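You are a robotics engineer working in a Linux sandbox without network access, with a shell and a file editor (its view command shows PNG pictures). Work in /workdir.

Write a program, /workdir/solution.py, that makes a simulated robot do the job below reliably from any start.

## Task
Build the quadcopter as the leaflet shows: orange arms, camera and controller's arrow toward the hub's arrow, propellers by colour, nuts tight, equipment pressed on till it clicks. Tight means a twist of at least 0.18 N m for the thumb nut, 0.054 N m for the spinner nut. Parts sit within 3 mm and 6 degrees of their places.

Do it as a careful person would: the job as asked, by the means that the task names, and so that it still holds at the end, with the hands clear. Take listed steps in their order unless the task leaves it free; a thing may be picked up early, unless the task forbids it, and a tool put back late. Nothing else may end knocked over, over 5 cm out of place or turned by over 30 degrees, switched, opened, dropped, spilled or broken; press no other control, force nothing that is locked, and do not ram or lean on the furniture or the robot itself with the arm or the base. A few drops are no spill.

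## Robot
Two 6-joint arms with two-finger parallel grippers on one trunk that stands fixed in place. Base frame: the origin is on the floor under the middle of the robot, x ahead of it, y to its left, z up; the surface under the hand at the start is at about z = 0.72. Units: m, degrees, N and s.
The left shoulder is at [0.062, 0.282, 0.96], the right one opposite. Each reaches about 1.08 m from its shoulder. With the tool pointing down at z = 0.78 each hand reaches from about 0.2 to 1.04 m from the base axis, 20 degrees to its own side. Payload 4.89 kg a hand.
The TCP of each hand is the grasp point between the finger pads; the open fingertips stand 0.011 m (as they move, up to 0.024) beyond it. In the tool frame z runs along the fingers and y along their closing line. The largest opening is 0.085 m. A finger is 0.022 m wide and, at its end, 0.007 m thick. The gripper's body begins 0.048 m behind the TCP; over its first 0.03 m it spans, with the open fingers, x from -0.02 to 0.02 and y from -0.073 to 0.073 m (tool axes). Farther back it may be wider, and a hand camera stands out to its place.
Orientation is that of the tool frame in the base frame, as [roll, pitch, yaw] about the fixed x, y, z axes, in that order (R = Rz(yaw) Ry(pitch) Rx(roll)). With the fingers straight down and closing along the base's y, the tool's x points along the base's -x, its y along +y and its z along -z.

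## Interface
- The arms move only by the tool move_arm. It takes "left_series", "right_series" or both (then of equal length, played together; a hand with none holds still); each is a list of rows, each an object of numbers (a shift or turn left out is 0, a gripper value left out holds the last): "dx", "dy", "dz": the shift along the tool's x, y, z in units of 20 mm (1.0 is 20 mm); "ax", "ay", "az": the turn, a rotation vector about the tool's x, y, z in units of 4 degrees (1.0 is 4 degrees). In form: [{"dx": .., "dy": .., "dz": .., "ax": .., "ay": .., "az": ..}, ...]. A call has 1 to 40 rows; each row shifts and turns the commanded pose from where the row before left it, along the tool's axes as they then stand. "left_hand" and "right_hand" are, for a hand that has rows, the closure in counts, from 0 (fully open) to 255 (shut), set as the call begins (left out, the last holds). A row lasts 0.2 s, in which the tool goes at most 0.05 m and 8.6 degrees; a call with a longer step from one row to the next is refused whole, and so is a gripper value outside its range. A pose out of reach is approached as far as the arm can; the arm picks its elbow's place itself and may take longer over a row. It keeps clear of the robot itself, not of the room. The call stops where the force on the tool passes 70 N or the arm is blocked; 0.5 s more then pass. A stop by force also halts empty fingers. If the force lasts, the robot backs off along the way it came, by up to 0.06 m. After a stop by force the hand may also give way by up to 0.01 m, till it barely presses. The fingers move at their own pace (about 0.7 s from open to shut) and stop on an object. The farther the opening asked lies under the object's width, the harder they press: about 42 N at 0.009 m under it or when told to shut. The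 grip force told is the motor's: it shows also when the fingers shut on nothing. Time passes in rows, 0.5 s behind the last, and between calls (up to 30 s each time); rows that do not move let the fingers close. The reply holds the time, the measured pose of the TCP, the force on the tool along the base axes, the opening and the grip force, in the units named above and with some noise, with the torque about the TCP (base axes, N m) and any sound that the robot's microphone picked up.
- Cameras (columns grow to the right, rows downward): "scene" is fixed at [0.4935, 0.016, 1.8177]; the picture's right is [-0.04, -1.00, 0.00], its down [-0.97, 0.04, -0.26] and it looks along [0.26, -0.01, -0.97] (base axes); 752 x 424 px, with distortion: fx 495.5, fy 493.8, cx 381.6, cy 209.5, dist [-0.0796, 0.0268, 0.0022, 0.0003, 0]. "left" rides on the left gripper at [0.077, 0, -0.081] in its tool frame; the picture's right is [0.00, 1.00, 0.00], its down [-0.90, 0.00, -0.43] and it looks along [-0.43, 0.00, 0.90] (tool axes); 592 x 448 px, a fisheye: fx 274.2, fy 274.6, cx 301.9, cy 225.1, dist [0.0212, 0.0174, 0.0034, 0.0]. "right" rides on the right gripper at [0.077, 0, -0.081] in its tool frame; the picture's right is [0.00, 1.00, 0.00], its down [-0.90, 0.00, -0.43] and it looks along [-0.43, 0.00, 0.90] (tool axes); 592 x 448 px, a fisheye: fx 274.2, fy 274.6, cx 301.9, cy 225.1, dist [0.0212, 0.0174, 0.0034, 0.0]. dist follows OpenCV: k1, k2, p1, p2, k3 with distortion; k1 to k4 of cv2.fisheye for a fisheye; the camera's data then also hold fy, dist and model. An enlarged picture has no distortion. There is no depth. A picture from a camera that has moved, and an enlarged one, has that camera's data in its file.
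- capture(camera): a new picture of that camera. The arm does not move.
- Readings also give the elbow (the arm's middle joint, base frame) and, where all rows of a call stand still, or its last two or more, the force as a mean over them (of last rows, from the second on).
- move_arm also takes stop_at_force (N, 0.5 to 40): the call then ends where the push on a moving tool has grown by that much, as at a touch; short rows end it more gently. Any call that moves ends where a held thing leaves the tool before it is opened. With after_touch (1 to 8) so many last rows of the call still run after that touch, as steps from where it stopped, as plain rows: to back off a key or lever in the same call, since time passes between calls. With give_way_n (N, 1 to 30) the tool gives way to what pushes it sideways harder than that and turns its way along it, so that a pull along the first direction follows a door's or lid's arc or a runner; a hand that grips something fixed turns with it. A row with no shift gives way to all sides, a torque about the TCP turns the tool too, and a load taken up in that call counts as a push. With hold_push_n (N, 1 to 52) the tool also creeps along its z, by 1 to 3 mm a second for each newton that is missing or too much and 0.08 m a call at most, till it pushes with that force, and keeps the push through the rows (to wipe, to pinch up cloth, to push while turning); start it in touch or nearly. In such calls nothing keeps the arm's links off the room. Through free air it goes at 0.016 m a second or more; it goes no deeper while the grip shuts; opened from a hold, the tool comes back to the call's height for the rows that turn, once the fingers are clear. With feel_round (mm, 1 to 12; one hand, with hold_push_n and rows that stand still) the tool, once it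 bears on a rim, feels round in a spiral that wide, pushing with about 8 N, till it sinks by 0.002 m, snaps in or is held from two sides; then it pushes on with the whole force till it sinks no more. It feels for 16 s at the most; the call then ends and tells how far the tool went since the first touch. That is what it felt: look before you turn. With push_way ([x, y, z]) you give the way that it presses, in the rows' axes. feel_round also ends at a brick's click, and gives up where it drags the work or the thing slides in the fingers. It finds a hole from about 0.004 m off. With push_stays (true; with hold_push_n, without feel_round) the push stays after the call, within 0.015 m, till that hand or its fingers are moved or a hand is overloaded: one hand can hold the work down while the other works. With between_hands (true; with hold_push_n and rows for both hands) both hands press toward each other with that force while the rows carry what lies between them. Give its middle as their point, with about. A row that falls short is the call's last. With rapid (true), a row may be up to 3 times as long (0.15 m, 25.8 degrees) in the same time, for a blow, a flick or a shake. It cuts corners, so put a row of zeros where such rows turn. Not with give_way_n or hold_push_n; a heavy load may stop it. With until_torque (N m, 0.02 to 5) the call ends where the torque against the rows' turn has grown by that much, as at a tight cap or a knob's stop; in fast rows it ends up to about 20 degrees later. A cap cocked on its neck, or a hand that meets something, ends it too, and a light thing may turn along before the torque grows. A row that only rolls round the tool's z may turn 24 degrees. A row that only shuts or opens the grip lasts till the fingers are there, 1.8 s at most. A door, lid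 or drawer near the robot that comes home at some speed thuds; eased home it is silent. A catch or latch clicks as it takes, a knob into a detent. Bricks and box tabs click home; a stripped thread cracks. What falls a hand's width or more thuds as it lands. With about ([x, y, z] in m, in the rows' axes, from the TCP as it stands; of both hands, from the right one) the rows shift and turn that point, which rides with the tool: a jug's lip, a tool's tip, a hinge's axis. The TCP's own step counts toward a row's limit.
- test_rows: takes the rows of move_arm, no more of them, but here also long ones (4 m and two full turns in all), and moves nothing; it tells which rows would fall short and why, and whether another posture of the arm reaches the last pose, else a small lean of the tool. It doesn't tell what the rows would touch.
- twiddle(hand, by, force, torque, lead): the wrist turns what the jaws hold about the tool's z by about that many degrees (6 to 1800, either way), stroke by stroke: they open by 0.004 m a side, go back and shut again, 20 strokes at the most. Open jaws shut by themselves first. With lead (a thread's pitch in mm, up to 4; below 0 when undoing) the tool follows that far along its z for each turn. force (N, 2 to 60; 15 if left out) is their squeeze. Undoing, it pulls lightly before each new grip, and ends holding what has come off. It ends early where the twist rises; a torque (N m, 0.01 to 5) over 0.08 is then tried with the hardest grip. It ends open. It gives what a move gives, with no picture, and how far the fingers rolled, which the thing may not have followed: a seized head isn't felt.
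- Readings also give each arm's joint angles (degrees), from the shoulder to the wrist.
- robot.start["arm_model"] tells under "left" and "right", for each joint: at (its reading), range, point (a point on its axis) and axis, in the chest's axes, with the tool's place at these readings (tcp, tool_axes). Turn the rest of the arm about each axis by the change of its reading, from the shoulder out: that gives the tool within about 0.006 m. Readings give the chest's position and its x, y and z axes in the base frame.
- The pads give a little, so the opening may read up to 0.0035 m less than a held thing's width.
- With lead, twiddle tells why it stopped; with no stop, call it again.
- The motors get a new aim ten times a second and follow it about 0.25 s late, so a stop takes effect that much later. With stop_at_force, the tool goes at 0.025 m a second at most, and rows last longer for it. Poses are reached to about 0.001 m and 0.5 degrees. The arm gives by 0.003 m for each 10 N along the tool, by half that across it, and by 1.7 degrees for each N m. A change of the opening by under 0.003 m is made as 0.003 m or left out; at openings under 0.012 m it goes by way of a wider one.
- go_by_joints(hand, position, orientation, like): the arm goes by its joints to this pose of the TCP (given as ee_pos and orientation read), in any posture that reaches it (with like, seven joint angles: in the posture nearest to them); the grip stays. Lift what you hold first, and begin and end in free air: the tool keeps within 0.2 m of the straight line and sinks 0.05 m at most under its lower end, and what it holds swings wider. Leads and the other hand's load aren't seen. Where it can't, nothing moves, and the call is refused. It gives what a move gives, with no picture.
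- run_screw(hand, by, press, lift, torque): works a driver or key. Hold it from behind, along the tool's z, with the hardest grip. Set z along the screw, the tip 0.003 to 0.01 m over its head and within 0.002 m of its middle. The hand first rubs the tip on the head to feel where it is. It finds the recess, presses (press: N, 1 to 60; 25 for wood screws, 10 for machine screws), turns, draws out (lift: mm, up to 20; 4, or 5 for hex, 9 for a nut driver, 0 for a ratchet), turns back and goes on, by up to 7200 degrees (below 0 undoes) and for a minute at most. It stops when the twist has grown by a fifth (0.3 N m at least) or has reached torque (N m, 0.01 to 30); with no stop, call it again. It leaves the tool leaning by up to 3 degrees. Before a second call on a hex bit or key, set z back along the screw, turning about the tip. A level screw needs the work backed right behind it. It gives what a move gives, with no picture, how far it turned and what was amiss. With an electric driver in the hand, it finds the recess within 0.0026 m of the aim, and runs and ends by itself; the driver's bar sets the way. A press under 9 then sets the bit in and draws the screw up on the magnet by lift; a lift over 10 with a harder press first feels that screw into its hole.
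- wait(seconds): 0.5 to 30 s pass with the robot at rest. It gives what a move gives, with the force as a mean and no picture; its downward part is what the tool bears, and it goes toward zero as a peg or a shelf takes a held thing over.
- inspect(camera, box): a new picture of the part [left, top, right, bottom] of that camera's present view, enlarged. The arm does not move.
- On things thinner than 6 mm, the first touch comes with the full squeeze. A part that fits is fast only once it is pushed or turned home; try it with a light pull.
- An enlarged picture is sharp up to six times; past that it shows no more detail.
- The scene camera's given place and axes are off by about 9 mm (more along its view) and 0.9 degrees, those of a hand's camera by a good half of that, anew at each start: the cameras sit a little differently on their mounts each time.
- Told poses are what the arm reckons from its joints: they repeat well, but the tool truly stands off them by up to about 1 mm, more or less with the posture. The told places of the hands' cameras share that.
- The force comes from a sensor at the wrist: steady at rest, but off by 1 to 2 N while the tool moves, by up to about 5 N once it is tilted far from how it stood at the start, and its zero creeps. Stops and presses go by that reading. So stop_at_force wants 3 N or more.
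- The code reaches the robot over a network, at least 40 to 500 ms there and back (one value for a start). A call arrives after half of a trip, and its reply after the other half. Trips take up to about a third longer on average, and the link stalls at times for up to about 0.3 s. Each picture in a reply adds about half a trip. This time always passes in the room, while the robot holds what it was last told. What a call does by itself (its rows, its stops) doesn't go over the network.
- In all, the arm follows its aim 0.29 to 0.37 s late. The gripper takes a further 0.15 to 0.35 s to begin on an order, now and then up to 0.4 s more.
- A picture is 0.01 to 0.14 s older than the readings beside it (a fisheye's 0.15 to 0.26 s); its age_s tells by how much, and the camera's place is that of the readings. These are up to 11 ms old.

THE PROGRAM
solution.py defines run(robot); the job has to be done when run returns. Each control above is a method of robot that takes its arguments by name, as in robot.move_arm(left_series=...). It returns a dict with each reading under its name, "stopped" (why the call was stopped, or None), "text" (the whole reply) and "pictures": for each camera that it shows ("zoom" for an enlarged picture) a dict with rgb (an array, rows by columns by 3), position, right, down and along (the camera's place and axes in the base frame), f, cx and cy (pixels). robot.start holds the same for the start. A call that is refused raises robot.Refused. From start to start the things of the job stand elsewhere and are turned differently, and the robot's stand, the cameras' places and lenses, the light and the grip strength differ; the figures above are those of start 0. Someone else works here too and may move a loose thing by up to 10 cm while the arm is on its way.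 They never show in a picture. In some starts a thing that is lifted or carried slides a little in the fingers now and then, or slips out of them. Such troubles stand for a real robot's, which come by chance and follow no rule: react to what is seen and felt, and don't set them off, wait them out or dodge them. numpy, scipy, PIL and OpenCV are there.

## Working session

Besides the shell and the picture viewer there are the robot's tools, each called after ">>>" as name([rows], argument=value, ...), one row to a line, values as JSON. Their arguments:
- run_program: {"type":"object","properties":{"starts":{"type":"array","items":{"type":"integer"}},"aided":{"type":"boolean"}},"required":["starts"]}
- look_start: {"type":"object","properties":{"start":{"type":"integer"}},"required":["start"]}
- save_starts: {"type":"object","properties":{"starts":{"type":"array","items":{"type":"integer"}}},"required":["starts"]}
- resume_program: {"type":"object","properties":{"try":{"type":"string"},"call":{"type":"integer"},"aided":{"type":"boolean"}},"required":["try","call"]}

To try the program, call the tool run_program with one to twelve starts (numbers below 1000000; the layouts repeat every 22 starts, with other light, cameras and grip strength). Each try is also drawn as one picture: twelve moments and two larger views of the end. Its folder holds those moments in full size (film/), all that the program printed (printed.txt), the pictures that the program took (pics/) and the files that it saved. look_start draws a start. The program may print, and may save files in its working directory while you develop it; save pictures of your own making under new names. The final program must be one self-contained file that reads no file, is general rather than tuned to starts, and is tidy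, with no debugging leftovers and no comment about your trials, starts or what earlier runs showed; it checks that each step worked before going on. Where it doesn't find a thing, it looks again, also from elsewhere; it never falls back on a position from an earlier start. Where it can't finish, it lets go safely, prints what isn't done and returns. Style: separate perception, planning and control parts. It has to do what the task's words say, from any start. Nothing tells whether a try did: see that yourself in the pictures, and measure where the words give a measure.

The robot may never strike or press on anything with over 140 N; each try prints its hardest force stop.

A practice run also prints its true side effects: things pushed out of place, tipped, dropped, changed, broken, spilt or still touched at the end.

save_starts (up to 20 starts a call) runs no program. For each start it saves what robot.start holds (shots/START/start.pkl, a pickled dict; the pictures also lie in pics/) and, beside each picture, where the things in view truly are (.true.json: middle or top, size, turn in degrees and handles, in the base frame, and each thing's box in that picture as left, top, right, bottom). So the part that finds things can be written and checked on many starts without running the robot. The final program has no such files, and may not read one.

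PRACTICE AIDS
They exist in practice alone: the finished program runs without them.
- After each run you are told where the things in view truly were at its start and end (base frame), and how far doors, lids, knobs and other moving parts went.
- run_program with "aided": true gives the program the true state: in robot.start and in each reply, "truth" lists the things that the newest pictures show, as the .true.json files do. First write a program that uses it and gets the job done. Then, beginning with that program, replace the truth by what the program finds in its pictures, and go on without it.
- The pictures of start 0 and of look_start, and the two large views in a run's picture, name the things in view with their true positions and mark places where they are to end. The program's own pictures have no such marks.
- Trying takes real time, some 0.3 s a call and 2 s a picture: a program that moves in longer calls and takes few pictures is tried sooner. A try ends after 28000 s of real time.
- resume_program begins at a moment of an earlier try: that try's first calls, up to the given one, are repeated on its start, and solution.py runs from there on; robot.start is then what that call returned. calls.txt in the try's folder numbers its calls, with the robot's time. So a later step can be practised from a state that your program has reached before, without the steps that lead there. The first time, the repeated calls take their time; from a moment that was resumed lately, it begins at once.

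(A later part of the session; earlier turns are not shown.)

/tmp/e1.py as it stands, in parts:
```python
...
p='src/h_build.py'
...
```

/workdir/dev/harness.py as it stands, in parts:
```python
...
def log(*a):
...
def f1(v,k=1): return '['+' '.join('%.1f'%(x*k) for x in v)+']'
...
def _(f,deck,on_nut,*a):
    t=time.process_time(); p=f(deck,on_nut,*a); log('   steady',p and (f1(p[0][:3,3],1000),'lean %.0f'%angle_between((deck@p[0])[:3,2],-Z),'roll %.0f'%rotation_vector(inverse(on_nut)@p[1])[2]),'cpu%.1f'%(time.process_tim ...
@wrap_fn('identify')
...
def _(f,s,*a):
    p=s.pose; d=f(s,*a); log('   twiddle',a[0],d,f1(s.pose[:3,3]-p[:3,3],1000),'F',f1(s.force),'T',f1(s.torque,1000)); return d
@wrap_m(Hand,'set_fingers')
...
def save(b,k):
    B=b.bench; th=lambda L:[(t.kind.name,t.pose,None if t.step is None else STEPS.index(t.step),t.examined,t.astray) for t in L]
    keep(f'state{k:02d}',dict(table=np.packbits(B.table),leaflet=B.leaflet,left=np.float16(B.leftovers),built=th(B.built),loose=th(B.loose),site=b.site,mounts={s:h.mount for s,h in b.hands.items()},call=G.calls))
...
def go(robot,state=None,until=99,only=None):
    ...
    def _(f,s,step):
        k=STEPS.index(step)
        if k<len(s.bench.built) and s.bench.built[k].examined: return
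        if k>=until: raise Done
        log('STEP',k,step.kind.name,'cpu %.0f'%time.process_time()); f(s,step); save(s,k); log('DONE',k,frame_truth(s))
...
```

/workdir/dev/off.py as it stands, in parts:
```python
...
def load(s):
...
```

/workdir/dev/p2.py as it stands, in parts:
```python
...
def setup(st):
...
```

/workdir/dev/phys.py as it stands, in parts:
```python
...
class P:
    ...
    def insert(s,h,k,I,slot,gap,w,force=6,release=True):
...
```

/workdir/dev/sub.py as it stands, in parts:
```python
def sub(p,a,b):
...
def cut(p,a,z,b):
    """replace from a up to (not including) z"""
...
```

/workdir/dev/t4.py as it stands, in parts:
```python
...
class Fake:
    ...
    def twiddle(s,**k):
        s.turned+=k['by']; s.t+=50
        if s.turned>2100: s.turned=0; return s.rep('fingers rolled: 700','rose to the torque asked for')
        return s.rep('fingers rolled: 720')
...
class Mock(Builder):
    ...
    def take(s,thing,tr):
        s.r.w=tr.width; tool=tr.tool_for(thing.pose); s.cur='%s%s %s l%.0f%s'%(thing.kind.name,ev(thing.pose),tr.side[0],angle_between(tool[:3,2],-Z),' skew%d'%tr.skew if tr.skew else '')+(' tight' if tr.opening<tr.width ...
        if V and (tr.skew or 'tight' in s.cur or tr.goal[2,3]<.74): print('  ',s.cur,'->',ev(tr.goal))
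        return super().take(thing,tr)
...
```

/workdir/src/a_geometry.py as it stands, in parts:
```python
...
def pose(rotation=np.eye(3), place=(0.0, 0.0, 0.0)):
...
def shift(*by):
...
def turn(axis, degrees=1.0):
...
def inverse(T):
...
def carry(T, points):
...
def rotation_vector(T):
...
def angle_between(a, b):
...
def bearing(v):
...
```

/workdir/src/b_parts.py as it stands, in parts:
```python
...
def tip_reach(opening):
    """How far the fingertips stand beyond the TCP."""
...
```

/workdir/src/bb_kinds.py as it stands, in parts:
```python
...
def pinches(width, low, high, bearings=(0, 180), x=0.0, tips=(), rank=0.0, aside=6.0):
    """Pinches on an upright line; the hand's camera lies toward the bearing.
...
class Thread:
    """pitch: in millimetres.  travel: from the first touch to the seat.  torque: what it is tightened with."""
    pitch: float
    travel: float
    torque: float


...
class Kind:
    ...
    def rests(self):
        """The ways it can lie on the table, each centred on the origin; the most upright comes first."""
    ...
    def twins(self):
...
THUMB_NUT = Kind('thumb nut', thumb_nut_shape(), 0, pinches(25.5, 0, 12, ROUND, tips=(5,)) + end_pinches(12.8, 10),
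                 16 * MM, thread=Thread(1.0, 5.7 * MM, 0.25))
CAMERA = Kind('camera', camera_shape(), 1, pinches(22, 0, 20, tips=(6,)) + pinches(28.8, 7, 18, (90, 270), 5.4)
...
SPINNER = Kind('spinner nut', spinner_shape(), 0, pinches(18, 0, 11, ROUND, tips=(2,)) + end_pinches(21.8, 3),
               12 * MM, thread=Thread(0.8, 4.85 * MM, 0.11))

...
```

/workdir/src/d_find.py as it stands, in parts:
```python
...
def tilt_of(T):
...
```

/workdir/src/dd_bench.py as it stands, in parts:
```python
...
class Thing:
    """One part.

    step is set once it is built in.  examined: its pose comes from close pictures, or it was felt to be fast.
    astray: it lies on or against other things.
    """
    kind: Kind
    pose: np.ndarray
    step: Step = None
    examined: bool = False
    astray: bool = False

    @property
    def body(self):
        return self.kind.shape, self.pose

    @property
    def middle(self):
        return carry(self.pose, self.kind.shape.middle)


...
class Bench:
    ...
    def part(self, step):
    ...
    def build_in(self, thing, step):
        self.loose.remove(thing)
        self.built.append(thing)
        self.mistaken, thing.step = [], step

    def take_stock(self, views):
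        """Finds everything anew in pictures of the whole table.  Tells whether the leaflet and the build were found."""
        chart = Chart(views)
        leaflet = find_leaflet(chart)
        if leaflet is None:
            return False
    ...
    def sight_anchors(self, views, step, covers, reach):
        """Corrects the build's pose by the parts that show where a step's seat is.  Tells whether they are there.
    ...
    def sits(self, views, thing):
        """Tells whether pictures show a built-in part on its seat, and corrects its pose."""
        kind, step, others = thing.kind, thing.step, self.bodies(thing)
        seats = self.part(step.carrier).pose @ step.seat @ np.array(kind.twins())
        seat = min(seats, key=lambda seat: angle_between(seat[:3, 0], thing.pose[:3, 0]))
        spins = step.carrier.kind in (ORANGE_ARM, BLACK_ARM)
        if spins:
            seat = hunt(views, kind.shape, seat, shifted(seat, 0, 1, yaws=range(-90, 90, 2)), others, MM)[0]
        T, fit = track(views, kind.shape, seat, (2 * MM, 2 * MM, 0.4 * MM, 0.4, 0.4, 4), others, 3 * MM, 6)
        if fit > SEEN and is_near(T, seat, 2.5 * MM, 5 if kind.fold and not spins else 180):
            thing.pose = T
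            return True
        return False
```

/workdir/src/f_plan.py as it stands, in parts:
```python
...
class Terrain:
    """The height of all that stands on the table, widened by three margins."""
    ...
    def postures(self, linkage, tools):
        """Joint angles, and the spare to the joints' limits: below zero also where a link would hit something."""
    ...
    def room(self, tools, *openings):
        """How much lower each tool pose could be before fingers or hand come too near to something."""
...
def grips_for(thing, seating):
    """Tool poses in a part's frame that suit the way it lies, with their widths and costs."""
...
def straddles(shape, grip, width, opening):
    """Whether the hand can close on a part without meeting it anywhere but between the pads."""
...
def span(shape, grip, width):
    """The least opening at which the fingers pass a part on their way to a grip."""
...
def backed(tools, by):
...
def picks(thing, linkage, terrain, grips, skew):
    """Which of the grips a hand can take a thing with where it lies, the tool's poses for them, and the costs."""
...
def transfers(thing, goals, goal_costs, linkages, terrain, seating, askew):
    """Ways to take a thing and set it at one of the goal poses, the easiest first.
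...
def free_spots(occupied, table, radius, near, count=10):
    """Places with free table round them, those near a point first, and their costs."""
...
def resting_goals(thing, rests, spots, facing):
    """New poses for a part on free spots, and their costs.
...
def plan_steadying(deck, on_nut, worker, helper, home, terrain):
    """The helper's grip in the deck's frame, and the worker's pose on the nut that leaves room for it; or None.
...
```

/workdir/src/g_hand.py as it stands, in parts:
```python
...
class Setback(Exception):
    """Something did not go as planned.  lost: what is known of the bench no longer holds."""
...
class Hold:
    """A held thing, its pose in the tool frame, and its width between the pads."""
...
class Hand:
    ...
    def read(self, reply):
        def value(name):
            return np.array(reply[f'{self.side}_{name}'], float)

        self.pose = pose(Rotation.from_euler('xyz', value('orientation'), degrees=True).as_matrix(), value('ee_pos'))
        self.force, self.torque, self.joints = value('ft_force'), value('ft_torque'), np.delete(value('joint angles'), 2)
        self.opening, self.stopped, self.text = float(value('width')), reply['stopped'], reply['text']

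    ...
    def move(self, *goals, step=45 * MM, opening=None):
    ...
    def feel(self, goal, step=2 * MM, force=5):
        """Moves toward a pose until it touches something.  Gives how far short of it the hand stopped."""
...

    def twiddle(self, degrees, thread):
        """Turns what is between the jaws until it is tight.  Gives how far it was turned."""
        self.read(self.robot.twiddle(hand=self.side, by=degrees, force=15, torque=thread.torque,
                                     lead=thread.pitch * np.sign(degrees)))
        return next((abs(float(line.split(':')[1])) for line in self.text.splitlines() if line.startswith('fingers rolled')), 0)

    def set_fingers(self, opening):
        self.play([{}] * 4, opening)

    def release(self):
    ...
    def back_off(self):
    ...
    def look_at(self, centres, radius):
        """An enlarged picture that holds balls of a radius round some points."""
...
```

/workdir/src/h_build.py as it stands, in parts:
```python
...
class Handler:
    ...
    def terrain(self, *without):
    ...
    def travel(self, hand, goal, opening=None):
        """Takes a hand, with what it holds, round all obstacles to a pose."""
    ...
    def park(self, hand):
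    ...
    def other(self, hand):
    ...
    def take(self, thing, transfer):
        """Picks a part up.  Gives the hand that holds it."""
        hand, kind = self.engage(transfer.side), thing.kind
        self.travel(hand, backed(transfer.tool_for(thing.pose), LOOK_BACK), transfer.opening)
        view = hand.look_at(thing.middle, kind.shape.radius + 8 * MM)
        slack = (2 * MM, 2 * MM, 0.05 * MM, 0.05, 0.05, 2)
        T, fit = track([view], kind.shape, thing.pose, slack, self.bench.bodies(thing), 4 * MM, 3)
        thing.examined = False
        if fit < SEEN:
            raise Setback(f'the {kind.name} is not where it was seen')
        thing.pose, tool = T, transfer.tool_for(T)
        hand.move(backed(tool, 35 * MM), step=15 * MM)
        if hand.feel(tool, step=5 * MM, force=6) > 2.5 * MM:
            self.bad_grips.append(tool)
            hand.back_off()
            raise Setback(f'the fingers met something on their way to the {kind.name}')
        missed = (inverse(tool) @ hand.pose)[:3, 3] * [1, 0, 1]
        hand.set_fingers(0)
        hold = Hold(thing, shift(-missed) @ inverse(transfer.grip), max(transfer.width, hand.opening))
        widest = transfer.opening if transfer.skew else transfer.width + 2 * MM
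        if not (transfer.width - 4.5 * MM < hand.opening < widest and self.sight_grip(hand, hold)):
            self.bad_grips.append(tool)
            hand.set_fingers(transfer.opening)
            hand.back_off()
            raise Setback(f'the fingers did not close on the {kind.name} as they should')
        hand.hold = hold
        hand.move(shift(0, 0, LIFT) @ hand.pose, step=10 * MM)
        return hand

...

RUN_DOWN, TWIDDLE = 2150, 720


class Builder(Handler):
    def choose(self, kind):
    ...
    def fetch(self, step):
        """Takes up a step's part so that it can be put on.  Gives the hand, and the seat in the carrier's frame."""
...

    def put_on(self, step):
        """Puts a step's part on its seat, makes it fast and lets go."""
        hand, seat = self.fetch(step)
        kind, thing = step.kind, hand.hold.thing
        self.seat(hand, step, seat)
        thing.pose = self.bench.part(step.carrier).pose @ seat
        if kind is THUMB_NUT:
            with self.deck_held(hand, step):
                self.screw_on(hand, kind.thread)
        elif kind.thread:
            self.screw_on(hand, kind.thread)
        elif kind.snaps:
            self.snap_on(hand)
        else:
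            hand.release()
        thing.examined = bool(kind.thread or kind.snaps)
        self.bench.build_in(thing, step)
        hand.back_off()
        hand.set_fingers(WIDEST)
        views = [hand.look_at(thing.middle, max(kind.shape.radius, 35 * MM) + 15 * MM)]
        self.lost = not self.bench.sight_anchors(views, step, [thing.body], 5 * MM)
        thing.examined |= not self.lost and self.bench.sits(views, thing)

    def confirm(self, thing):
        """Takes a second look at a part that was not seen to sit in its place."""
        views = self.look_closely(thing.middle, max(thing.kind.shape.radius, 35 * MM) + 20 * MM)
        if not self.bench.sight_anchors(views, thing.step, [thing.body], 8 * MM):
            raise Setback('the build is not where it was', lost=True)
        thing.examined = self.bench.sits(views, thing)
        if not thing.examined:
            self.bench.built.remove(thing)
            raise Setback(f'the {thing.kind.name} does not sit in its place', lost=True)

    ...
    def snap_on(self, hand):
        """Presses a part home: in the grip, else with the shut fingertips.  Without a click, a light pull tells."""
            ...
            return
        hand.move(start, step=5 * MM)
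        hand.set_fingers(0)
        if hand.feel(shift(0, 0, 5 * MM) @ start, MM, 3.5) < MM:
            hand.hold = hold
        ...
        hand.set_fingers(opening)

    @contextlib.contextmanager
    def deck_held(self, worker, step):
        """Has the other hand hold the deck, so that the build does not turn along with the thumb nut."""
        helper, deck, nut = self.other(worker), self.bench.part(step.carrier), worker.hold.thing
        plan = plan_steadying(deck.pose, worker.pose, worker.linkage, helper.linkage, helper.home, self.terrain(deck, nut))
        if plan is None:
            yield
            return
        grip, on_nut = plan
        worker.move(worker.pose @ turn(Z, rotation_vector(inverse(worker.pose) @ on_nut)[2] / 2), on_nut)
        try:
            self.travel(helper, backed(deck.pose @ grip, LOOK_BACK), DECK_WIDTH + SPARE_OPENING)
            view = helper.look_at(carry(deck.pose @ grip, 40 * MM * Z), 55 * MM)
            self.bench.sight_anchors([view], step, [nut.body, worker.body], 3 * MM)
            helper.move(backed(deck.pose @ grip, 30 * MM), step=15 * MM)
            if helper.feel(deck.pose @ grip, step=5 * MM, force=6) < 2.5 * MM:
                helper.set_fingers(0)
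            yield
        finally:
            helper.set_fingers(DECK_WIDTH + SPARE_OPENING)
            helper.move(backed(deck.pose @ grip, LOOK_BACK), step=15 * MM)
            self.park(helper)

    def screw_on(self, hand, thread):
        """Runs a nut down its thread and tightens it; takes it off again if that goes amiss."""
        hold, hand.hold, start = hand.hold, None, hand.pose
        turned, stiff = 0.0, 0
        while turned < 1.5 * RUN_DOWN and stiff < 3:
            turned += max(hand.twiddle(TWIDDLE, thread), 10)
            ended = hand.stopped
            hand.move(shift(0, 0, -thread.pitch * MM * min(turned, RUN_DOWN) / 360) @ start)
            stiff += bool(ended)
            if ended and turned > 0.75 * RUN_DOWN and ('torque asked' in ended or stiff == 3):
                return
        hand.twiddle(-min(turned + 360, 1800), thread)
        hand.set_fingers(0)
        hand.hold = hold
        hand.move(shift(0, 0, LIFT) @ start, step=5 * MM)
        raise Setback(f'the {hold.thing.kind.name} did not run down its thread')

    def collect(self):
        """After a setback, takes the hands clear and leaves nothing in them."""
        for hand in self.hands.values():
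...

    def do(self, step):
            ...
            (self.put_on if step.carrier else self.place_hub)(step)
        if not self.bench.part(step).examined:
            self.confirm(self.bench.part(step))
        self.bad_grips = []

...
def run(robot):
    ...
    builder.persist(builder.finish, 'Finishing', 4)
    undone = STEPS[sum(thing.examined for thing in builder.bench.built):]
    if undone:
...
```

```bash
cd /workdir; cat >> /tmp/e1.py <<'EOF'
sub(p,"""            raise Setback(f'the fingers did not close on the {kind.name} as they should')""","""            raise Setback(f'the fingers did not close on the {thing.kind.name} as they should')""")
sub(p,"RUN_DOWN, TWIDDLE = 2150, 720\n\n\n","")
cut(p,'    def put_on(self, step):','    def confirm(self, thing):','''    def put_on(self, step):
        """Puts a step's part on its seat, makes it fast and lets go."""
        hand, seat = self.fetch(step)
        kind, thing = step.kind, hand.hold.thing
        self.seat(hand, step, seat)
        thing.gap = kind.thread.travel if kind.thread else 0.0
        thing.pose = shift(0, 0, thing.gap) @ self.bench.part(step.carrier).pose @ seat
        if kind.snaps:
            self.snap_on(hand)
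            thing.examined = True
        elif not kind.thread:
            hand.release()
        self.bench.build_in(thing, step)
        hand.hold, self.lost = None, True
        if kind.thread:
            self.run_down(hand, thing, 1)
            self.tighten(hand, thing)
        self.leave(hand, thing)

    def leave(self, hand, thing):
        """Draws the hand off a part that it has put on, and looks whether that and the build are in place."""
        hand.back_off()
        hand.set_fingers(WIDEST)
        views = [hand.look_at(thing.middle, max(thing.kind.shape.radius, 35 * MM) + 15 * MM)]
        self.lost = not self.bench.sight_anchors(views, thing.step, [thing.body], 5 * MM)
        thing.examined |= not self.lost and self.bench.sits(views, thing)

''')
sub(p,"            self.bench.built.remove(thing)\n","            self.bench.take_out(thing)\n")
cut(p,'    @contextlib.contextmanager','    def collect(self):','''    @contextlib.contextmanager
    def deck_held(self, worker, nut):
        """Has the other hand hold the deck, so that the build does not turn along with the thumb nut."""
        helper, deck = self.other(worker), self.bench.part(nut.step.carrier)
        plan = nut.kind is THUMB_NUT and len(self.bad_grips) < 4 and plan_steadying(
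            deck.pose, worker.pose, worker.linkage, helper.linkage, helper.home, self.terrain(deck, nut))
        if not plan:
            yield
            return
        grip, on_nut = plan
        self.bad_grips.append(deck.pose @ grip)
        worker.move(worker.pose @ turn(Z, rotation_vector(inverse(worker.pose) @ on_nut)[2] / 2), on_nut)
        try:
            self.travel(helper, backed(deck.pose @ grip, LOOK_BACK), DECK_WIDTH + SPARE_OPENING)
            view = helper.look_at(carry(deck.pose @ grip, 40 * MM * Z), 55 * MM)
            if not self.bench.sight_anchors([view], nut.step, [nut.body, worker.body], 3 * MM):
                raise Setback('the build is not where it was', lost=True)
            helper.move(backed(deck.pose @ grip, 30 * MM), step=15 * MM)
            if helper.feel(deck.pose @ grip, step=5 * MM, force=6) > 2.5 * MM:
                raise Setback('the fingers met something on their way to the deck', lost=True)
            helper.set_fingers(0)
            yield
        finally:
            helper.set_fingers(DECK_WIDTH + SPARE_OPENING)
            helper.back_off()
            self.park(helper)

    def run_down(self, hand, nut, turns):
        """Turns the nut between a hand's fingers on, till it is tight or has made so many turns."""
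        thread, start, gap = nut.kind.thread, hand.pose, nut.gap
        turned, stiff = 0.0, 0
        while nut.gap and turned < turns and stiff < 3:
            turned += max(hand.twiddle(2, thread), 0.03)
            ended, left = hand.stopped, max(gap - turned * thread.pitch, 0.01 * MM)
            if hand.opening < 0.8 * nut.kind.pinches[0].width:
                self.bench.take_out(nut)
                raise Setback(f'the {nut.kind.name} is no longer between the fingers', lost=True)
            nut.pose, nut.gap = shift(0, 0, left - nut.gap) @ nut.pose, left
            hand.move(shift(0, 0, left - gap) @ start)
            stiff += bool(ended)
            if ended and left < thread.travel / 4 and ('torque asked' in ended or stiff == 3):
                nut.gap, nut.examined = 0.0, True

    def tighten(self, hand, nut):
        """Tightens a nut that has caught its thread.  One that will not be tightened is undone again."""
        thread = nut.kind.thread
        with self.deck_held(hand, nut):
            self.run_down(hand, nut, nut.gap / thread.pitch + 3)
            if not nut.gap:
                return
            hold = Hold(nut, inverse(hand.pose) @ nut.pose, nut.kind.pinches[0].width)
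            nut.gap = min(nut.gap + hand.twiddle(-5, thread) * thread.pitch, thread.travel)
            if hand.opening < hold.width + 2 * MM:
                self.bench.take_out(nut)
                hand.hold = hold
                hand.move(shift(0, 0, LIFT) @ hand.pose, step=5 * MM)
        raise Setback(f'the {nut.kind.name} did not run down its thread', lost=True)

    def return_to(self, nut):
        """Finishes a nut that was left loose on its thread."""
        transfer = self.plan(nut, nut.pose[None], np.zeros(1), seating=True)
        if not transfer:
            raise Setback(f'there is no way to take the {nut.kind.name}', lost=True)
        hand, self.lost = self.reach_for(nut, transfer)[0], True
        self.tighten(hand, nut)
        self.leave(hand, nut)

''')
sub(p,"""        if not self.bench.part(step).examined:
            self.confirm(self.bench.part(step))
""","""        thing = self.bench.part(step)
        if not thing.examined:
            self.confirm(thing)
        if thing.gap:
            self.return_to(thing)
""")
sub(p,"sum(thing.examined for thing in builder.bench.built)","sum(thing.examined and not thing.gap for thing in builder.bench.built)")
g='src/g_hand.py'
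cut(g,"    def twiddle(self, degrees, thread):","    def set_fingers",'''    def twiddle(self, turns, thread):
        """Turns what is between the jaws by some turns, or until it is tight.  Gives how many it has made."""
        self.read(self.robot.twiddle(hand=self.side, by=360 * turns, force=15, torque=thread.torque,
                                     lead=float(np.sign(turns) * thread.pitch / MM)))
        rolled = [line.split(':')[1] for line in self.text.splitlines() if line.startswith('fingers rolled')]
        return abs(float(rolled[0])) / 360 if rolled else 0.0

''')
sub(g,"""        self.force, self.torque, self.joints = value('ft_force'), value('ft_torque'), np.delete(value('joint angles'), 2)""","""        self.force, self.joints = value('ft_force'), np.delete(value('joint angles'), 2)""")
k='src/bb_kinds.py'
sub(k,'"""pitch: in millimetres.  travel: from','"""travel: from')
sub(k,'Thread(1.0, 5.7 * MM','Thread(1.0 * MM, 5.7 * MM'); sub(k,'Thread(0.8, 4.85','Thread(0.8 * MM, 4.85')
b='src/dd_bench.py'
sub(b,"""    astray: it lies on or against other things.
""","""    astray: it lies on or against other things.  gap: how far over its seat a nut stands; 0 once it is tight.
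""")
sub(b,"    astray: bool = False\n","    astray: bool = False\n    gap: float = 0.0\n")
sub(b,"""        self.mistaken, thing.step = [], step
""","""        self.mistaken, thing.step = [], step

    def take_out(self, thing):
        self.built.remove(thing)
        self.loose.append(thing)
        thing.step, thing.gap = None, 0.0
""")
sub(b,"seats = self.part(step.carrier).pose @ step.seat @ np.array(kind.twins())","seats = self.part(step.carrier).pose @ shift(0, 0, thing.gap) @ step.seat @ np.array(kind.twins())")
h='dev/harness.py'
sub(h,"t.examined,t.astray) for t in L]","t.examined,t.astray,t.gap) for t in L]")
sub(h,"log('   twiddle',a[0],d,f1(s.pose[:3,3]-p[:3,3],1000),'F',f1(s.force),'T',f1(s.torque,1000))","log('   twiddle',a[0],'%.0f'%(d*360),f1(s.pose[:3,3]-p[:3,3],1000),'F',f1(s.force),'open %.1f'%(s.opening*1000))")
sub(h,"s.bench.built[k].examined: return","s.bench.built[k].examined and not s.bench.built[k].gap: return")
t='dev/t4.py'
sub(t,"s.turned+=k['by']; s.t+=50","s.turned+=k['by']; s.t+=50; s.d[k['hand']+'_width']=s.nw+0.008")
sub(t,"s.r.w=tr.width; tool","s.r.w=s.r.nw=tr.width; tool")
EOF
python3 /tmp/e1.py && python3 dev/lint.py | grep -v "unused local" | head -50; sed -n '/def take(self/,/def sight_grip/p' src/h_build.py; time python3 dev/t4.py 0 1 5 13 18
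```

```text
unused globals ['PAD_LENGTH', 'colour', 'run']
unused members ['edge', 'owners', 'share']
foreign attrs Refused T accumulate all any append argmax argmin as_matrix as_rotvec astype at capture choice copy default_rng det equations get inspect inv items join max mean min move_arm neighbors norm outer permutation query ravel remove repeat reshape round simplices split splitlines start startswith sum transpose uniform values x
2512 lines; over 120: 30 max 134
    def take(self, thing, transfer):
        """Picks a part up.  Gives the hand that holds it."""
        hand, tool = self.reach_for(thing, transfer)
        missed = (inverse(tool) @ hand.pose)[:3, 3] * [1, 0, 1]
        hand.set_fingers(0)
        hold = Hold(thing, shift(-missed) @ inverse(transfer.grip), max(transfer.width, hand.opening))
        widest = transfer.opening if transfer.skew else transfer.width + 2 * MM
        if not (transfer.width - 4.5 * MM < hand.opening < widest and self.sight_grip(hand, hold)):
            self.bad_grips.append(tool)
            hand.set_fingers(transfer.opening)
            hand.back_off()
            raise Setback(f'the fingers did not close on the {thing.kind.name} as they should')
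        hand.hold = hold
        hand.move(shift(0, 0, LIFT) @ hand.pose, step=10 * MM)
        return hand

    def sight_grip(self, hand, hold):
0 site [ 0.58 -0.14] -105 built 20 takes 36 cpu 31 sim 2276
1 site [0.59 0.06] -90 built 20 takes 32 cpu 26 sim 2116
5 site [ 0.61 -0.04] -90 built 20 takes 26 cpu 22 sim 1904
13 site [ 0.55 -0.16] 75 built 20 takes 32 cpu 27 sim 2114
  step 6: there is no way to take the canopy.
18 site [ 0.57 -0.14] 90 built 10 takes 14 cpu 16 sim 798
real	2m3.108s
user	2m11.465s
sys	0m0.981s
```

```bash
cd /workdir; time python3 dev/t4.py -v 18; cat dev/p3.py; python3 - <<'EOF'
import sys; sys.path.insert(0,'/workdir/dev')
import core
from off import *
F=pickle.load(open('/workdir/dev/found16.pkl','rb'))
for n,T in F[18]['things']: print(n,T[:3,3].round(3),round(tilt_of(T)),round(bearing(T[:3,0])))
EOF
```

```text
   hub(0.82 -0.13 t0) r l0 -> (0.57 -0.14 t0)
   orange arm(0.67 0.02 t11) r l11 -> (0.55 -0.12 t0)
   black arm(0.58 0.18 t11) l l11 -> (0.59 -0.16 t0)
   orange arm(0.86 0.18 t1) r l19 -> (0.59 -0.12 t0)
   black arm(0.87 0.14 t1) l l1 -> (0.55 -0.16 t0)
   top deck(1.06 0.26 t0) l l30 -> (0.64 0.18 t0)
   camera(0.97 -0.34 t0) r l15 -> (0.57 0.07 t0)
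   battery(0.89 -0.24 t0) r l0 -> (0.57 0.09 t0)
   controller(0.96 -0.23 t0) r l15 -> (0.57 0.08 t0)
  step 6: there is no way to take the canopy.
18 site [ 0.57 -0.14] 90 built 10 takes 14 cpu 17 sim 798
from p2 import *
for st in (12,18):
    b=setup(st); B=b.bench; deck=[t for t in B.loose if t.kind is DECK][0]
    T=deck.pose
    if st==12: T=shift(*T[:2,3],.7233)@turn(Z,bearing(T[:3,0]))@turn(Y,-1.7)
    else: T=shift(*T[:2,3],.732)@turn(Z,bearing(T[:3,0]))
    B.learn(deck,T,False); B.loose=[t for t in B.loose if t.kind not in (HUB,ORANGE_ARM,BLACK_ARM)]; terrain=b.terrain(deck); L=b.linkages['left']
    b.site=shift(.59,0,.72)@turn(Z,-90)
    if st==12:
      for x in (56,64,78):
        for lean in (-30,-20,-10,0,10,20,30):
            t=T@shift(x*MM,0,-1*MM)@turn(Y,lean)@OVER@shift(0,0,-tip_reach(.048)); q,sp,_=L.solve(t); print(x,lean,q[0].round(),sp.round(),terrain.postures(L,t[None])[1].round(),'room %.1f'%(terrain.room(t[None],.064,.048)[0]*1000))
    goals,costs=resting_goals(deck,DECK.rests[:1],b.free_spots(deck),None)
    tr=list(itertools.islice(transfers(deck,goals,costs,b.linkages,terrain,False,True),30)); print(st,len(goals),len(tr),[(t.skew,round(t.opening*1000)) for t in tr[:5]], b.plan(deck,goals,costs,askew=True) is not None)
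    im=np.uint8(np.clip(terrain.height/0.03,0,1)*255); im=np.dstack([im,im,np.uint8(footprint(*deck.body))*120+im//2]); c=cell_of(deck.middle)
    cv2.imwrite(f'/tmp/t{st}.png',cv2.resize(im[c[0]-100:c[0]+100,c[1]-100:c[1]+100][::-1,::-1],None,fx=2.5,fy=2.5,interpolation=0))
cv2.imwrite('/workdir/v/m.png',np.hstack([cv2.imread(f'/tmp/t{s}.png') for s in (12,18)]))
top deck [1.057 0.259 0.729] 5 33
hub [ 0.824 -0.126  0.72 ] 0 111
canopy [ 1.087 -0.574  0.72 ] 0 60
orange arm [0.669 0.019 0.702] 11 66
black arm [0.582 0.183 0.702] 11 -72
orange arm [0.865 0.178 0.72 ] 1 175
black arm [0.872 0.138 0.719] 1 -175
green propeller [ 0.739 -0.483  0.72 ] 0 164
green propeller [ 0.732 -0.598  0.72 ] 0 114
white propeller [ 0.704 -0.376  0.72 ] 0 6
white propeller [ 0.751 -0.314  0.72 ] 0 163
battery [ 0.886 -0.244  0.72 ] 0 100
controller [ 0.957 -0.23   0.72 ] 0 85
mast [ 1.038 -0.427  0.73 ] 83 -89
thumb nut [0.821 0.007 0.72 ] 0 0
camera [ 0.971 -0.339  0.72 ] 0 126
spinner nut [ 0.927 -0.291  0.729] 90 132
spinner nut [ 0.898 -0.447  0.729] 90 -28
spinner nut [ 0.934 -0.581  0.729] 90 146
spinner nut [ 0.927 -0.394  0.72 ] 0 0
real	0m17.816s
user	0m18.743s
sys	0m0.173s
```

```bash
cd /workdir; ls shots/18 shots/18/pics; cat dev/off.py | head -40
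```

```text
shots/18:
pics
start.pkl

shots/18/pics:
000_left.json
000_left.png
000_left.true.json
000_right.json
000_right.png
000_right.true.json
000_scene.json
000_scene.png
000_scene.true.json
from core import *
STARTS=(0,1,5,8,9,10,11,12,13,15,18)
def load(s):
    D=pickle.load(open(f'/workdir/runs/016_start{s}/log.pkl','rb')); return D
def mk(l,mount): return View(l['pic'],l['pose'],mount,[(finger_shape(round(l['opening']/MM)),l['pose'])])
def hubT(D):
    t=[t for t in D['truth'] if 'hub' in t['name']][0]; return shift(*t['centre'][:2],0.72)@turn(Z,t['yaw']-90)
def survey(s):
    D=load(s); cal=pickle.load(open('/workdir/dev/cal16.pkl','rb'))[s]
    if s==0: cal['right']=CAMERA_MOUNT
    return D,[mk(l,cal[l['hand']]) for l in D['log'] if l['tag']=='survey']
NAMES={'quadcopter hub':[HUB],'motor arm':[ORANGE_ARM,BLACK_ARM],'top deck':[DECK],'small propeller':[GREEN_PROPELLER,WHITE_PROPELLER],'thumb nut':[THUMB_NUT],'flight controller':[CONTROLLER],'small battery':[BATTERY],'nose camera':[CAMERA],'snap canopy':[CANOPY],'compass mast':[MAST],'spinner nut':[SPINNER]}
if __name__=='__main__':
    for k in dict.fromkeys(s.kind for s in STEPS): print(k.name,[(round(angle_between(R[:3,2],Z)),round(R[2,3]*1000,1)) for R in k.rests],len(k.shape.wire))
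    cal={}
    for s in STARTS:
        D=load(s); T0=hubT(D); cal[s]={}
        for h in SIDES:
            t=time.time(); vs=[mk(l,CAMERA_MOUNT) for l in D['log'] if l['tag']=='hub' and l['hand']==h]
            M,T,q=fit_mount(vs,HUB.shape,shift(0.004,-0.003,0)@T0@turn(Z,3)); cal[s][h]=M; E=inverse(CAMERA_MOUNT)@M
            print(s,h,len(vs),(E[:3,3]*1000).round(1),rotation_vector(E).round(2),'hub',((T[:3,3]-T0[:3,3])*1000).round(1),rotation_vector(inverse(T0)@T).round(2),'q %.2f t %.1f'%(q,time.time()-t))
    pickle.dump(cal,open('cal16.pkl','wb'))
```

```bash
cd /workdir; cat dev/p2.py | head -12; cat > dev/p4.py <<'EOF'
from p2 import *
b=setup(18); B=b.bench; t=[t for t in B.loose if t.kind is CANOPY][0]; t.examined=True
B.loose=[x for x in B.loose if x.kind in (CANOPY,MAST,SPINNER,GREEN_PROPELLER,WHITE_PROPELLER)]
b.site=shift(.57,-.14,.72)@turn(Z,90); terrain=b.terrain(t); L=b.linkages['right']
grips=grips_for(t,False); print(len(grips[0]))
for skew in (0,15,-15,28,-28,38,-38):
    k,tools,c=picks(t,L,terrain,grips,skew); print(skew,len(k))
    n=0
    for kk,tool in zip(k,tools):
        w=grips[1][kk]; op=10*MM+span(t.kind.shape,inverse(t.pose)@tool,w)
        if n<6: print('   lean %.0f'%angle_between(tool[:3,2],-Z),'op %.0f'%(op*1000),straddles(t.kind.shape,grips[0][kk],w,op),terrain.room(np.array([tool,backed(tool,.03)]),min(op,WIDEST),w).round(4),terrain.postures(L,tool[None])[1].round(1))
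        n+=1
goals,costs=resting_goals(t,CANOPY.rests[:1],b.free_spots(t),0)
tr=list(itertools.islice(transfers(t,goals,costs,b.linkages,terrain,False,True),60)); print(len(tr),b.plan(t,goals,costs,askew=True))
EOF
cd dev; python3 p4.py
```

```text
from t4 import *
def setup(st):
    D=load(st); r=Fake(D['start']); b=r.b=Mock(r); b.r=r; b.n=0; f=F[st]; b.lost=False; B=b.bench
    for h in b.hands.values(): b.park(h)
    B.table,B.leaflet,B.leftovers=f['table'],f['leaflet'],f['left'].copy(); B.loose=[Thing(KN[n],T) for n,T in f['things']]
    return b
if __name__=='__main__':
  for st,dz in ((12,0.002),(18,0)):
    b=setup(st); B=b.bench; deck=[t for t in B.loose if t.kind is DECK][0]; B.learn(deck,shift(0,0,dz)@deck.pose,False)
    B.loose=[t for t in B.loose if t.kind not in (HUB,ORANGE_ARM,BLACK_ARM)]
    terrain=b.terrain(deck); L=b.linkages['left']
    for seating in (True,False):
1782
0 0
15 0
-15 0
28 0
-28 0
38 0
-38 74
   lean 45 op 98 True [0.001 0.022] [4.8]
   lean 45 op 103 True [0.001 0.022] [4.]
   lean 45 op 102 True [0.001 0.022] [4.2]
   lean 45 op 97 True [0.001 0.022] [5.]
   lean 45 op 101 True [0.002 0.023] [4.4]
   lean 45 op 100 True [0.003 0.024] [4.6]
0 None
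```

```bash
cd /workdir; cat src/b_parts.py; sed -n 130,239p src/a_geometry.py
```

```text
def hub_shape():
    corners = [(i * a, j * b) for a, b in ((55.43, 22.96), (22.96, 55.43)) for i in (-1, 1) for j in (-1, 1)]
    solids = [prism(corners, 15, 19, 'dark'), prism(mirrored([(33.9, 11.2), (52.2, 0)]), 18.9, 19.2, 'orange'),
              lathe([(2.92, 19), (2.92, 35.4), (1.85, 38)], 'brass', 0, 36), lathe([(30, 0), (30, 15)], 'black'),
              lathe([(2.9, 19), (2.9, 30.2)], 'black'), lathe([(2.9, 30.2), (2.9, 45.5), (2, 47)], 'steel')]
    for r, i, j in itertools.product((28, 46), (-0.7071, 0.7071), (-0.7071, 0.7071)):
        solids += [lathe([(2.46, 19), (2.46, 26.1), (1.31, 28.2)], 'black', i * r, j * r),
                   lathe([(1.31, 28), (1.31, 28.23)], 'steel', i * r, j * r)]
    return Shape(solids)


def arm_shape(colour):
    rings = [(7, 0, 4.2, 'black'), (14, 19, 29, colour), (12.9, 29, 31.8, 'steel'), (12.9, 31.8, 41.9, 'black'),
             (12.9, 41.9, 47.4, 'steel'), (8, 47.4, 50.1, 'steel')]
    return Shape([prism(mirrored([(-10, 7), (-8, 9), (97, 9)]), 19, 29, colour), hole(2.82, 29), hole(2.82, 29, 18),
                  lathe([(6.6, 4.2), (8.7, 19)], colour, 97), hole(11.1, 47.4, 97),
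                  lathe([(2.5, 50.1), (2.5, 69.5), (1.47, 71)], 'steel', 97)]
                 + [lathe([(r, low), (r, high)], c, 97) for r, low, high, c in rings]
                 + [block(39, 85, y - 1, y + 1, 29, 29.8, c) for y, c in ((2, 'yellow'), (0, 'black'), (-2, 'red'))])


def deck_shape():
    solids = [prism(mirrored([(98, 18), (92, 24), (-88, 24), (-112, 12)]), 0, 4.1, 'grey'),
              prism(mirrored([(48, 24), (22, 48), (-22, 48), (-48, 24)]), 0, 4.1, 'grey'),
              hole(3.25, 4.1), hole(3.25, 4.1, 0, 36), lathe([(2.9, 4.1), (2.9, 14), (1.8, 16)], 'dark', -98)]
    for x, a, b, wall in ((44, 14.6, 14.6, 4), (81, 9.6, 11.6, 3), (-52.5, 28.6, 15.6, 3)):
        for s in (-1, 1):
            solids += [block(x - a - wall, x + a + wall, s * b, s * (b + wall), 4.1, 7.1, 'dark'),
                       block(x + s * a, x + s * (a + wall), -b, b, 4.1, 7.1, 'dark')]
    return Shape(solids)


def thumb_nut_shape():
    return Shape([lathe([(13, 0), (13, 12), (12.2, 12.8)], 'brass'), hole(3.28, 12.8)])


def case(a, b, height, colour):
    """A box with bevelled top and bottom, by its half length, half width and height."""
    return stack([(a - 0.8, b - 0.8, 0), (a, b, 0.8), (a, b, height - 1), (a - 1, b - 1, height)], colour)


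def camera_shape():
    lens = lathe([(6.9, 9), (6.9, 19), (6.2, 19.75)], 'black').moved(shift(0, 0, 13 * MM) @ turn(Y, 90))
    return Shape([case(9.05, 11.05, 21.8, 'red'), lens])


def battery_shape():
    return Shape([case(28.05, 15.05, 21.8, 'yellow'), stack([(7.3, 15.25, 14), (7.3, 15.25, 22)], 'dark')])


def controller_shape():
    return Shape([case(14, 14, 14.6, 'purple'), prism(mirrored([(1.95, 6.1), (11.2, 0)]), 14.5, 14.95, 'white')])


def canopy_shape():
    return Shape([stack([(42.6, 21.9, 0), (42.6, 21.9, 19.7), (33.4, 13, 28)], 'blue'),
                  stack([(27, 3.5, 27.9), (27, 3.5, 28.2)], 'white')])


def mast_shape():
    return Shape([lathe([(10.3, 0), (10.3, 13.75)], 'black'), lathe([(3.9, 13.75), (3.9, 39.8)], 'black'),
                  lathe([(15.5, 39.8), (15.5, 48.7), (13, 51.9)], 'white')])


def propeller_shape(colour, twist):
    solids = [lathe([(7.4, 0), (7.4, 10.9)], colour), hole(2.75, 10.9)]
    widths = ((7, 4.4), (17, 7.85), (30, 9.26), (47, 7.87), (58, 5.2), (63.5, 1.6))
    for s in (-1, 1):
        solids.append(Solid([(s * r * MM, s * j * w * MM, (z + j * w * twist) * MM)
                             for r, w in widths for j in (-1, 1) for z in (5.3, 6.3)], colour))
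    return Shape(solids)


def spinner_shape():
    return Shape([lathe([(8.4, 0), (9, 0.8), (9, 11.5)], 'chrome'), lathe([(8.5, 11.5), (8.5, 11.9)], 'black'),
                  lathe([(9, 11.9), (7, 17.7), (3, 21.8)], 'chrome'), lathe([(2.7, -0.03), (2.7, 0.2)], 'black')])


LEAFLET = Shape([stack([(98, 212, 0), (3, 212, 285)], 'white', 98)])
PAD_WIDTH, PAD_LENGTH, WIDEST = 22 * MM, 37.5 * MM, 85 * MM
CAMERA_MOUNT = pose(np.array([[0, 1, 0], [-0.9028, 0, -0.4301], [-0.4301, 0, 0.9028]]).T, (0.077, 0, -0.0813))


def tip_reach(opening):
    """How far the fingertips stand beyond the TCP."""
    return MM * np.interp(opening / MM, [0, 11, 21, 32, 40, 52, 68, 85], [23.9, 24.3, 24.1, 23.4, 22.5, 20.4, 16.7, 10.9])


@functools.lru_cache(None)
def finger_shape(millimetres):
    """Both fingers and the palm at an opening, in the tool frame."""
    y, tip = millimetres / 2, tip_reach(millimetres * MM) / MM
    links = ((14, y + 1, tip - 38), (14, y + 14, tip - 36), (14, y + 31, tip - 46), (19, y + 1, tip - 50),
             (19, 13, -85), (19, max(y + 33, 56), -95))
    solids = [block(-18, 18, -30, 30, -112, -50, 'black')]
    for s in (-1, 1):
        solids += [block(-11, 11, s * y, s * (y + 7.5), tip - 37.5, tip, 'steel'),
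                   block(-7.5, 7.5, s * (y + 7), s * (y + 13), tip - 40, tip - 6, 'black'),
                   Solid([(i * a * MM, s * b * MM, z * MM) for i in (-1, 1) for a, b, z in links], 'black')]
    return Shape(solids)


def wrist_solids():
    return [lathe([(38, -180), (38, -108)], 'black', facets=8), block(-57, -30, -20, 20, -133, -94, 'black'),
            block(36, 106, -16, 16, -126, -84, 'black'), lathe([(45, -242), (45, -180)], 'black', facets=8)]

    def moved(self, T):
        return Solid(carry(T, self.points), self.colour)


def prism(outline, low, high, colour):
    return Solid([(x * MM, y * MM, z * MM) for z in (low, high) for x, y in outline], colour)


def mirrored(half):
    return list(half) + [(x, -y) for x, y in half if y]


def block(x0, x1, y0, y1, low, high, colour):
    return prism([(x0, y0), (x1, y0), (x1, y1), (x0, y1)], low, high, colour)


def stack(levels, colour, x=0.0):
    """A solid through rectangles (half length, half width, height)."""
    return Solid([((x + i * a) * MM, j * b * MM, z * MM) for a, b, z in levels
                  for i in (-1, 1) for j in (-1, 1)], colour)


def lathe(profile, colour, x=0.0, y=0.0, facets=None):
    """A solid of revolution through (radius, height) pairs."""
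    facets = facets or (16 if profile[0][0] < 4.5 else 28)
    a = np.arange(facets) * 2 * np.pi / facets
    grow = 1 + 3.3 / facets ** 2
    return Solid(np.vstack([np.stack([x + grow * r * np.cos(a), y + grow * r * np.sin(a), z + 0 * a], 1)
                            for r, z in profile]) * MM, colour)


def hole(radius, top, x=0.0, y=0.0):
    return lathe([(radius, top - 0.2), (radius, top + 0.03)], 'black', x, y)


class Shape:
    def __init__(self, solids):
        self.solids = solids
        self.points = np.vstack([s.points for s in solids])
        first = np.cumsum([0] + [len(s.points) for s in solids])
        self.ends = np.vstack([s.ends + k for s, k in zip(solids, first)])
        self.sides = np.vstack([s.sides for s in solids])
        self.sharp = (self.sides[:, 0] * self.sides[:, 1]).sum(1) < 0.8
        self.middles = np.array([s.middle for s in solids])
        self.radii = np.array([s.radius for s in solids])
        self.centroid = np.average([s.centroid for s in solids], 0, [s.volume for s in solids])
        self.middle = (self.points.min(0) + self.points.max(0)) / 2
        self.radius = np.linalg.norm(self.points - self.middle, axis=1).max()

    def wire(self):
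        """Points along all edges, at most one in each 2 mm cube."""
        a, b = self.points[self.ends[:, 0]], self.points[self.ends[:, 1]]
        points = np.vstack([np.linspace(p, q, 2 + int(length(q - p) / (2 * MM))) for p, q in zip(a, b)])
        return points[np.unique(np.floor(points / (2 * MM)), axis=0, return_index=True)[1]]

    def from_above(self, T, spacing):
        """The top surface of the placed shape on a grid: points and their colours."""
        placed = carry(T, self.points)
        low, high = np.floor(placed.min(0) / spacing), np.ceil(placed.max(0) / spacing)
        cells = np.mgrid[low[0]:high[0] + 1, low[1]:high[1] + 1, :1].reshape(3, -1).T * spacing
        cells[:, 2] = placed[:, 2].mean()
        eye = carry(T, self.middle) + 100 * Z
        rays = unit(cells - eye)
        far, colour, _, _ = cast([(self, T)], eye, rays)
        hit = np.isfinite(far)
        return eye + rays[hit] * far[hit, None], colour[hit]

    def holds(self, points, depth):
        """Which points lie inside, deeper than some depth."""
        return np.any([(points @ solid.planes[:, :3].T + solid.planes[:, 3]).max(1) < -depth for solid in self.solids], 0)

    def cast(self, origin, rays):
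        """Distance, colour and normal of the first surface that each unit ray meets."""
        far, colour, normal = np.full(len(rays), np.inf), np.zeros(len(rays), int), np.zeros((len(rays), 3))
        to = self.middles - origin
        near = (to * to).sum(1) - (rays @ to.T) ** 2 < self.radii ** 2
        for k in np.nonzero(near.any(0))[0]:
            solid, which = self.solids[k], np.nonzero(near[:, k])[0]
            slope = rays[which] @ solid.planes[:, :3].T
            t = -(solid.planes[:, :3] @ origin + solid.planes[:, 3]) / np.where(slope == 0, 1e-12, slope)
            entry = np.where(slope < 0, t, -np.inf)
            face, t_in = entry.argmax(1), entry.max(1)
            hit = (t_in < np.where(slope >= 0, t, np.inf).min(1)) & (t_in > 0) & (t_in < far[which])
            which = which[hit]
            far[which], colour[which], normal[which] = t_in[hit], COLOUR[solid.colour], solid.planes[face[hit], :3]
        return far, colour, normal


def cast(bodies, origin, rays):
    """Casts rays at placed shapes; also tells which of them each ray meets (-1: none).

    Chrome takes the colour of what it mirrors: the table below, or the bright ceiling.
    """
    n = len(rays)
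    far, colour, normal, owner = np.full(n, np.inf), np.zeros(n, int), np.zeros((n, 3)), np.full(n, -1)
    for k, (shape, T) in enumerate(bodies):
        local, ways = carry(inverse(T), origin), rays @ T[:3, :3]
        to = shape.middle - local
        which = np.nonzero(to @ to - (ways @ to) ** 2 < shape.radius ** 2)[0]
        if len(which):
            t, c, m = shape.cast(local, ways[which])
            hit = t < far[which]
            which = which[hit]
            far[which], colour[which], normal[which], owner[which] = t[hit], c[hit], m[hit] @ T[:3, :3].T, k
    chrome = colour == COLOUR['chrome']
    rise = rays[chrome, 2] - 2 * (rays[chrome] * normal[chrome]).sum(1) * normal[chrome, 2]
    colour[chrome] = MIRRORED[np.digitize(rise, (-0.35, 0.3))]
    return far, colour, normal, owner
```

```bash
cd /workdir/dev; cat > p5.py <<'EOF'
from p2 import *
b=setup(18); B=b.bench; t=[t for t in B.loose if t.kind is CANOPY][0]; t.examined=True
terrain=Terrain([],B.leftovers*0); L=b.linkages['right']; print(L.limits.T)
w=.0438
for side in (0,10,20):
 for skew in (0,-10,-20,-25,-30,-38):
  out=[]
  for pitch in (-60,-52,-45,-37,-30,-22,22,30,37,45,52,60):
   for bb in (0,180):
    tip=carry(t.pose,[0,0,.011]); 
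    for sg in (1,-1):
      R=turn(Z,skew)@pose(t.pose[:3,:3])@turn(Y,pitch)@turn(X,side*sg)@turn(Z,bb)@OVER; tool=shift(tip)@R@shift(0,0,-tip_reach(w))
      sp=min(terrain.postures(L,np.array([tool,shift(0,0,LIFT)@tool,backed(tool,.07)]))[1])
      if sp>-0.5:
        x,y,z=carry(inverse(tool)@t.pose,t.kind.shape.wire).T; yy=y[(abs(x)<12*MM)&(z<tip_reach(w))]
        out.append('p%d b%d sp%.0f %.0f..%.0f'%(pitch,bb,sp,yy.min()*1000,yy.max()*1000)); break
  print(side,skew,out)
EOF
python3 p5.py
```

```text
[[-170.  -95.    2.  -66. -170. -175.]
 [ 170.  112.  164.  273.  170.  175.]]
0 0 []
0 -10 []
0 -20 []
0 -25 []
0 -30 ['p-52 b0 sp0 -28..40', 'p-52 b180 sp0 -40..28']
0 -38 ['p-52 b0 sp8 -33..43', 'p-52 b180 sp8 -43..33', 'p-45 b0 sp5 -34..43', 'p-45 b180 sp5 -43..34']
10 0 []
10 -10 []
10 -20 ['p-60 b0 sp0 -26..40', 'p-60 b180 sp0 -40..26', 'p-52 b0 sp4 -26..39', 'p-52 b180 sp3 -39..26', 'p-45 b0 sp2 -25..36', 'p-45 b180 sp2 -36..25']
10 -25 ['p-52 b0 sp8 -28..42', 'p-52 b180 sp8 -42..28', 'p-45 b0 sp7 -27..39', 'p-45 b180 sp7 -39..27', 'p-37 b0 sp0 -27..36', 'p-37 b180 sp0 -36..27']
10 -30 ['p-52 b0 sp12 -29..44', 'p-52 b180 sp12 -44..29', 'p-45 b0 sp10 -29..43', 'p-45 b180 sp10 -43..29', 'p-37 b0 sp4 -28..40', 'p-37 b180 sp4 -40..28']
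10 -38 ['p-52 b0 sp16 -33..47', 'p-52 b180 sp16 -47..33', 'p-45 b0 sp14 -33..46', 'p-45 b180 sp14 -46..33', 'p-37 b0 sp8 -33..46', 'p-37 b180 sp7 -46..33']
20 0 []
20 -10 ['p-52 b0 sp6 -24..36', 'p-52 b180 sp6 -36..24', 'p-45 b0 sp7 -23..33', 'p-45 b180 sp7 -33..23', 'p-37 b0 sp4 -23..31', 'p-37 b180 sp4 -31..23', 'p-30 b0 sp-0 -23..30']
20 -20 ['p-52 b0 sp13 -25..42', 'p-52 b180 sp13 -42..25', 'p-45 b0 sp13 -25..39', 'p-45 b180 sp13 -39..25', 'p-37 b0 sp10 -24..36', 'p-37 b180 sp10 -36..24', 'p-30 b0 sp4 -24..34', 'p-30 b180 sp4 -34..24']
20 -25 ['p-52 b0 sp16 -27..45', 'p-52 b180 sp16 -45..27', 'p-45 b0 sp15 -26..41', 'p-45 b180 sp15 -41..26', 'p-37 b0 sp12 -25..38', 'p-37 b180 sp11 -38..25', 'p-30 b0 sp5 -25..37', 'p-30 b180 sp5 -37..25']
20 -30 ['p-52 b0 sp18 -29..47', 'p-52 b180 sp17 -47..29', 'p-45 b0 sp16 -28..45', 'p-45 b180 sp16 -45..28', 'p-37 b0 sp12 -27..42', 'p-37 b180 sp12 -42..27', 'p-30 b0 sp6 -27..39', 'p-30 b180 sp6 -39..27']
20 -38 ['p-52 b0 sp19 -34..48', 'p-52 b180 sp19 -48..34', 'p-45 b0 sp17 -33..48', 'p-45 b180 sp17 -48..33', 'p-37 b0 sp13 -32..47', 'p-37 b180 sp13 -47..32', 'p-30 b0 sp5 -31..45', 'p-30 b180 sp5 -45..31']
```

```bash
cd /workdir/dev; cat > p6.py <<'EOF'
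from p2 import *
import json,glob
rows=[]
for s in range(20):
    seen={}
    for f in glob.glob(f'/workdir/shots/{s}/pics/*.true.json'):
        d=json.load(open(f)); d=d if isinstance(d,list) else d.get('things',d)
        for t in d:
            if 'centre' in t and t['name'] in NAMES: seen[(t['name'],tuple(np.round(t['centre'],3)))]=t
    for t in seen.values():
        c=t['centre']; rows.append((min(np.hypot(c[0]-.062,c[1]-y) for y in (.282,-.282)),s,t['name'],np.round(c,3),t.get('yaw')))
rows.sort(key=lambda r:-r[0])
for r in rows[:25]: print('%.3f'%r[0],*r[1:])
b=setup(18); L=b.linkages['right']; terrain=Terrain([],b.bench.leftovers*0)
for lean in (0,15,30,45,52,60,66):
    rs=np.arange(.9,1.3,.005); tools=np.array([shift(.062+r,-.282,.728)@turn(Y,-lean)@DOWN@shift(0,0,-.024) for r in rs]); sp=terrain.postures(L,tools)[1]; print(lean,rs[sp>0].max() if (sp>0).any() else None, terrain.room(tools[:1],0.0))
EOF
python3 p6.py; cd ..; grep -h -i "someone\|moved by\|pushed" runs/02*_start*/printed.txt | head; ls runs/020_start1
```

```text
1.064 18 snap canopy [ 1.086 -0.572  0.734] -28.0
1.057 0 compass mast [ 1.118 -0.336  0.734] -178.0
1.041 13 small battery [ 1.087 -0.465  0.731] -139.0
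1.040 15 snap canopy [ 1.071 -0.532  0.734] -30.0
1.012 12 top deck [1.072 0.212 0.731] -93.0
1.006 1 snap canopy [ 1.042 -0.508  0.734] -118.0
0.998 2 snap canopy [ 1.037 -0.495  0.734] -96.0
0.994 18 top deck [1.056 0.256 0.737] 123.0
0.993 18 compass mast [ 1.04  -0.452  0.734] 18.0
0.991 14 snap canopy [ 1.048 -0.38   0.734] 117.0
0.985 15 top deck [1.046 0.238 0.74 ] -138.0
0.985 12 nose camera [ 1.043 -0.37   0.731] -5.0
0.984 14 small battery [ 1.046 -0.279  0.731] -135.0
0.982 9 nose camera [ 1.04  -0.373  0.731] -138.0
0.982 17 top deck [1.043 0.237 0.736] 91.0
0.978 13 nose camera [ 1.028 -0.435  0.731] -177.0
0.977 16 small battery [ 1.038 -0.334  0.731] 84.0
0.976 1 nose camera [ 1.037 -0.321  0.731] 44.0
0.970 6 compass mast [ 1.032 -0.295  0.734] 107.0
0.956 11 top deck [1.015 0.356 0.736] 79.0
0.954 19 small battery [ 1.015 -0.233  0.731] 56.0
0.952 5 nose camera [ 1.014 -0.3    0.731] -111.0
0.951 19 top deck [1.008 0.383 0.735] 83.0
0.951 12 compass mast [ 0.971 -0.004  0.734] -112.0
0.950 4 snap canopy [ 0.994 -0.468  0.734] 38.0
0 0.9 [0.007]
15 0.9650000000000001 [0.004]
30 1.0150000000000001 [0.001]
45 1.0500000000000003 [-0.001]
52 1.0550000000000002 [-0.012]
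60 None [-0.033]
66 None [-0.048]
calls.txt
dump
film
film.png
keep
log.txt
pics
printed.txt
solution.py
```

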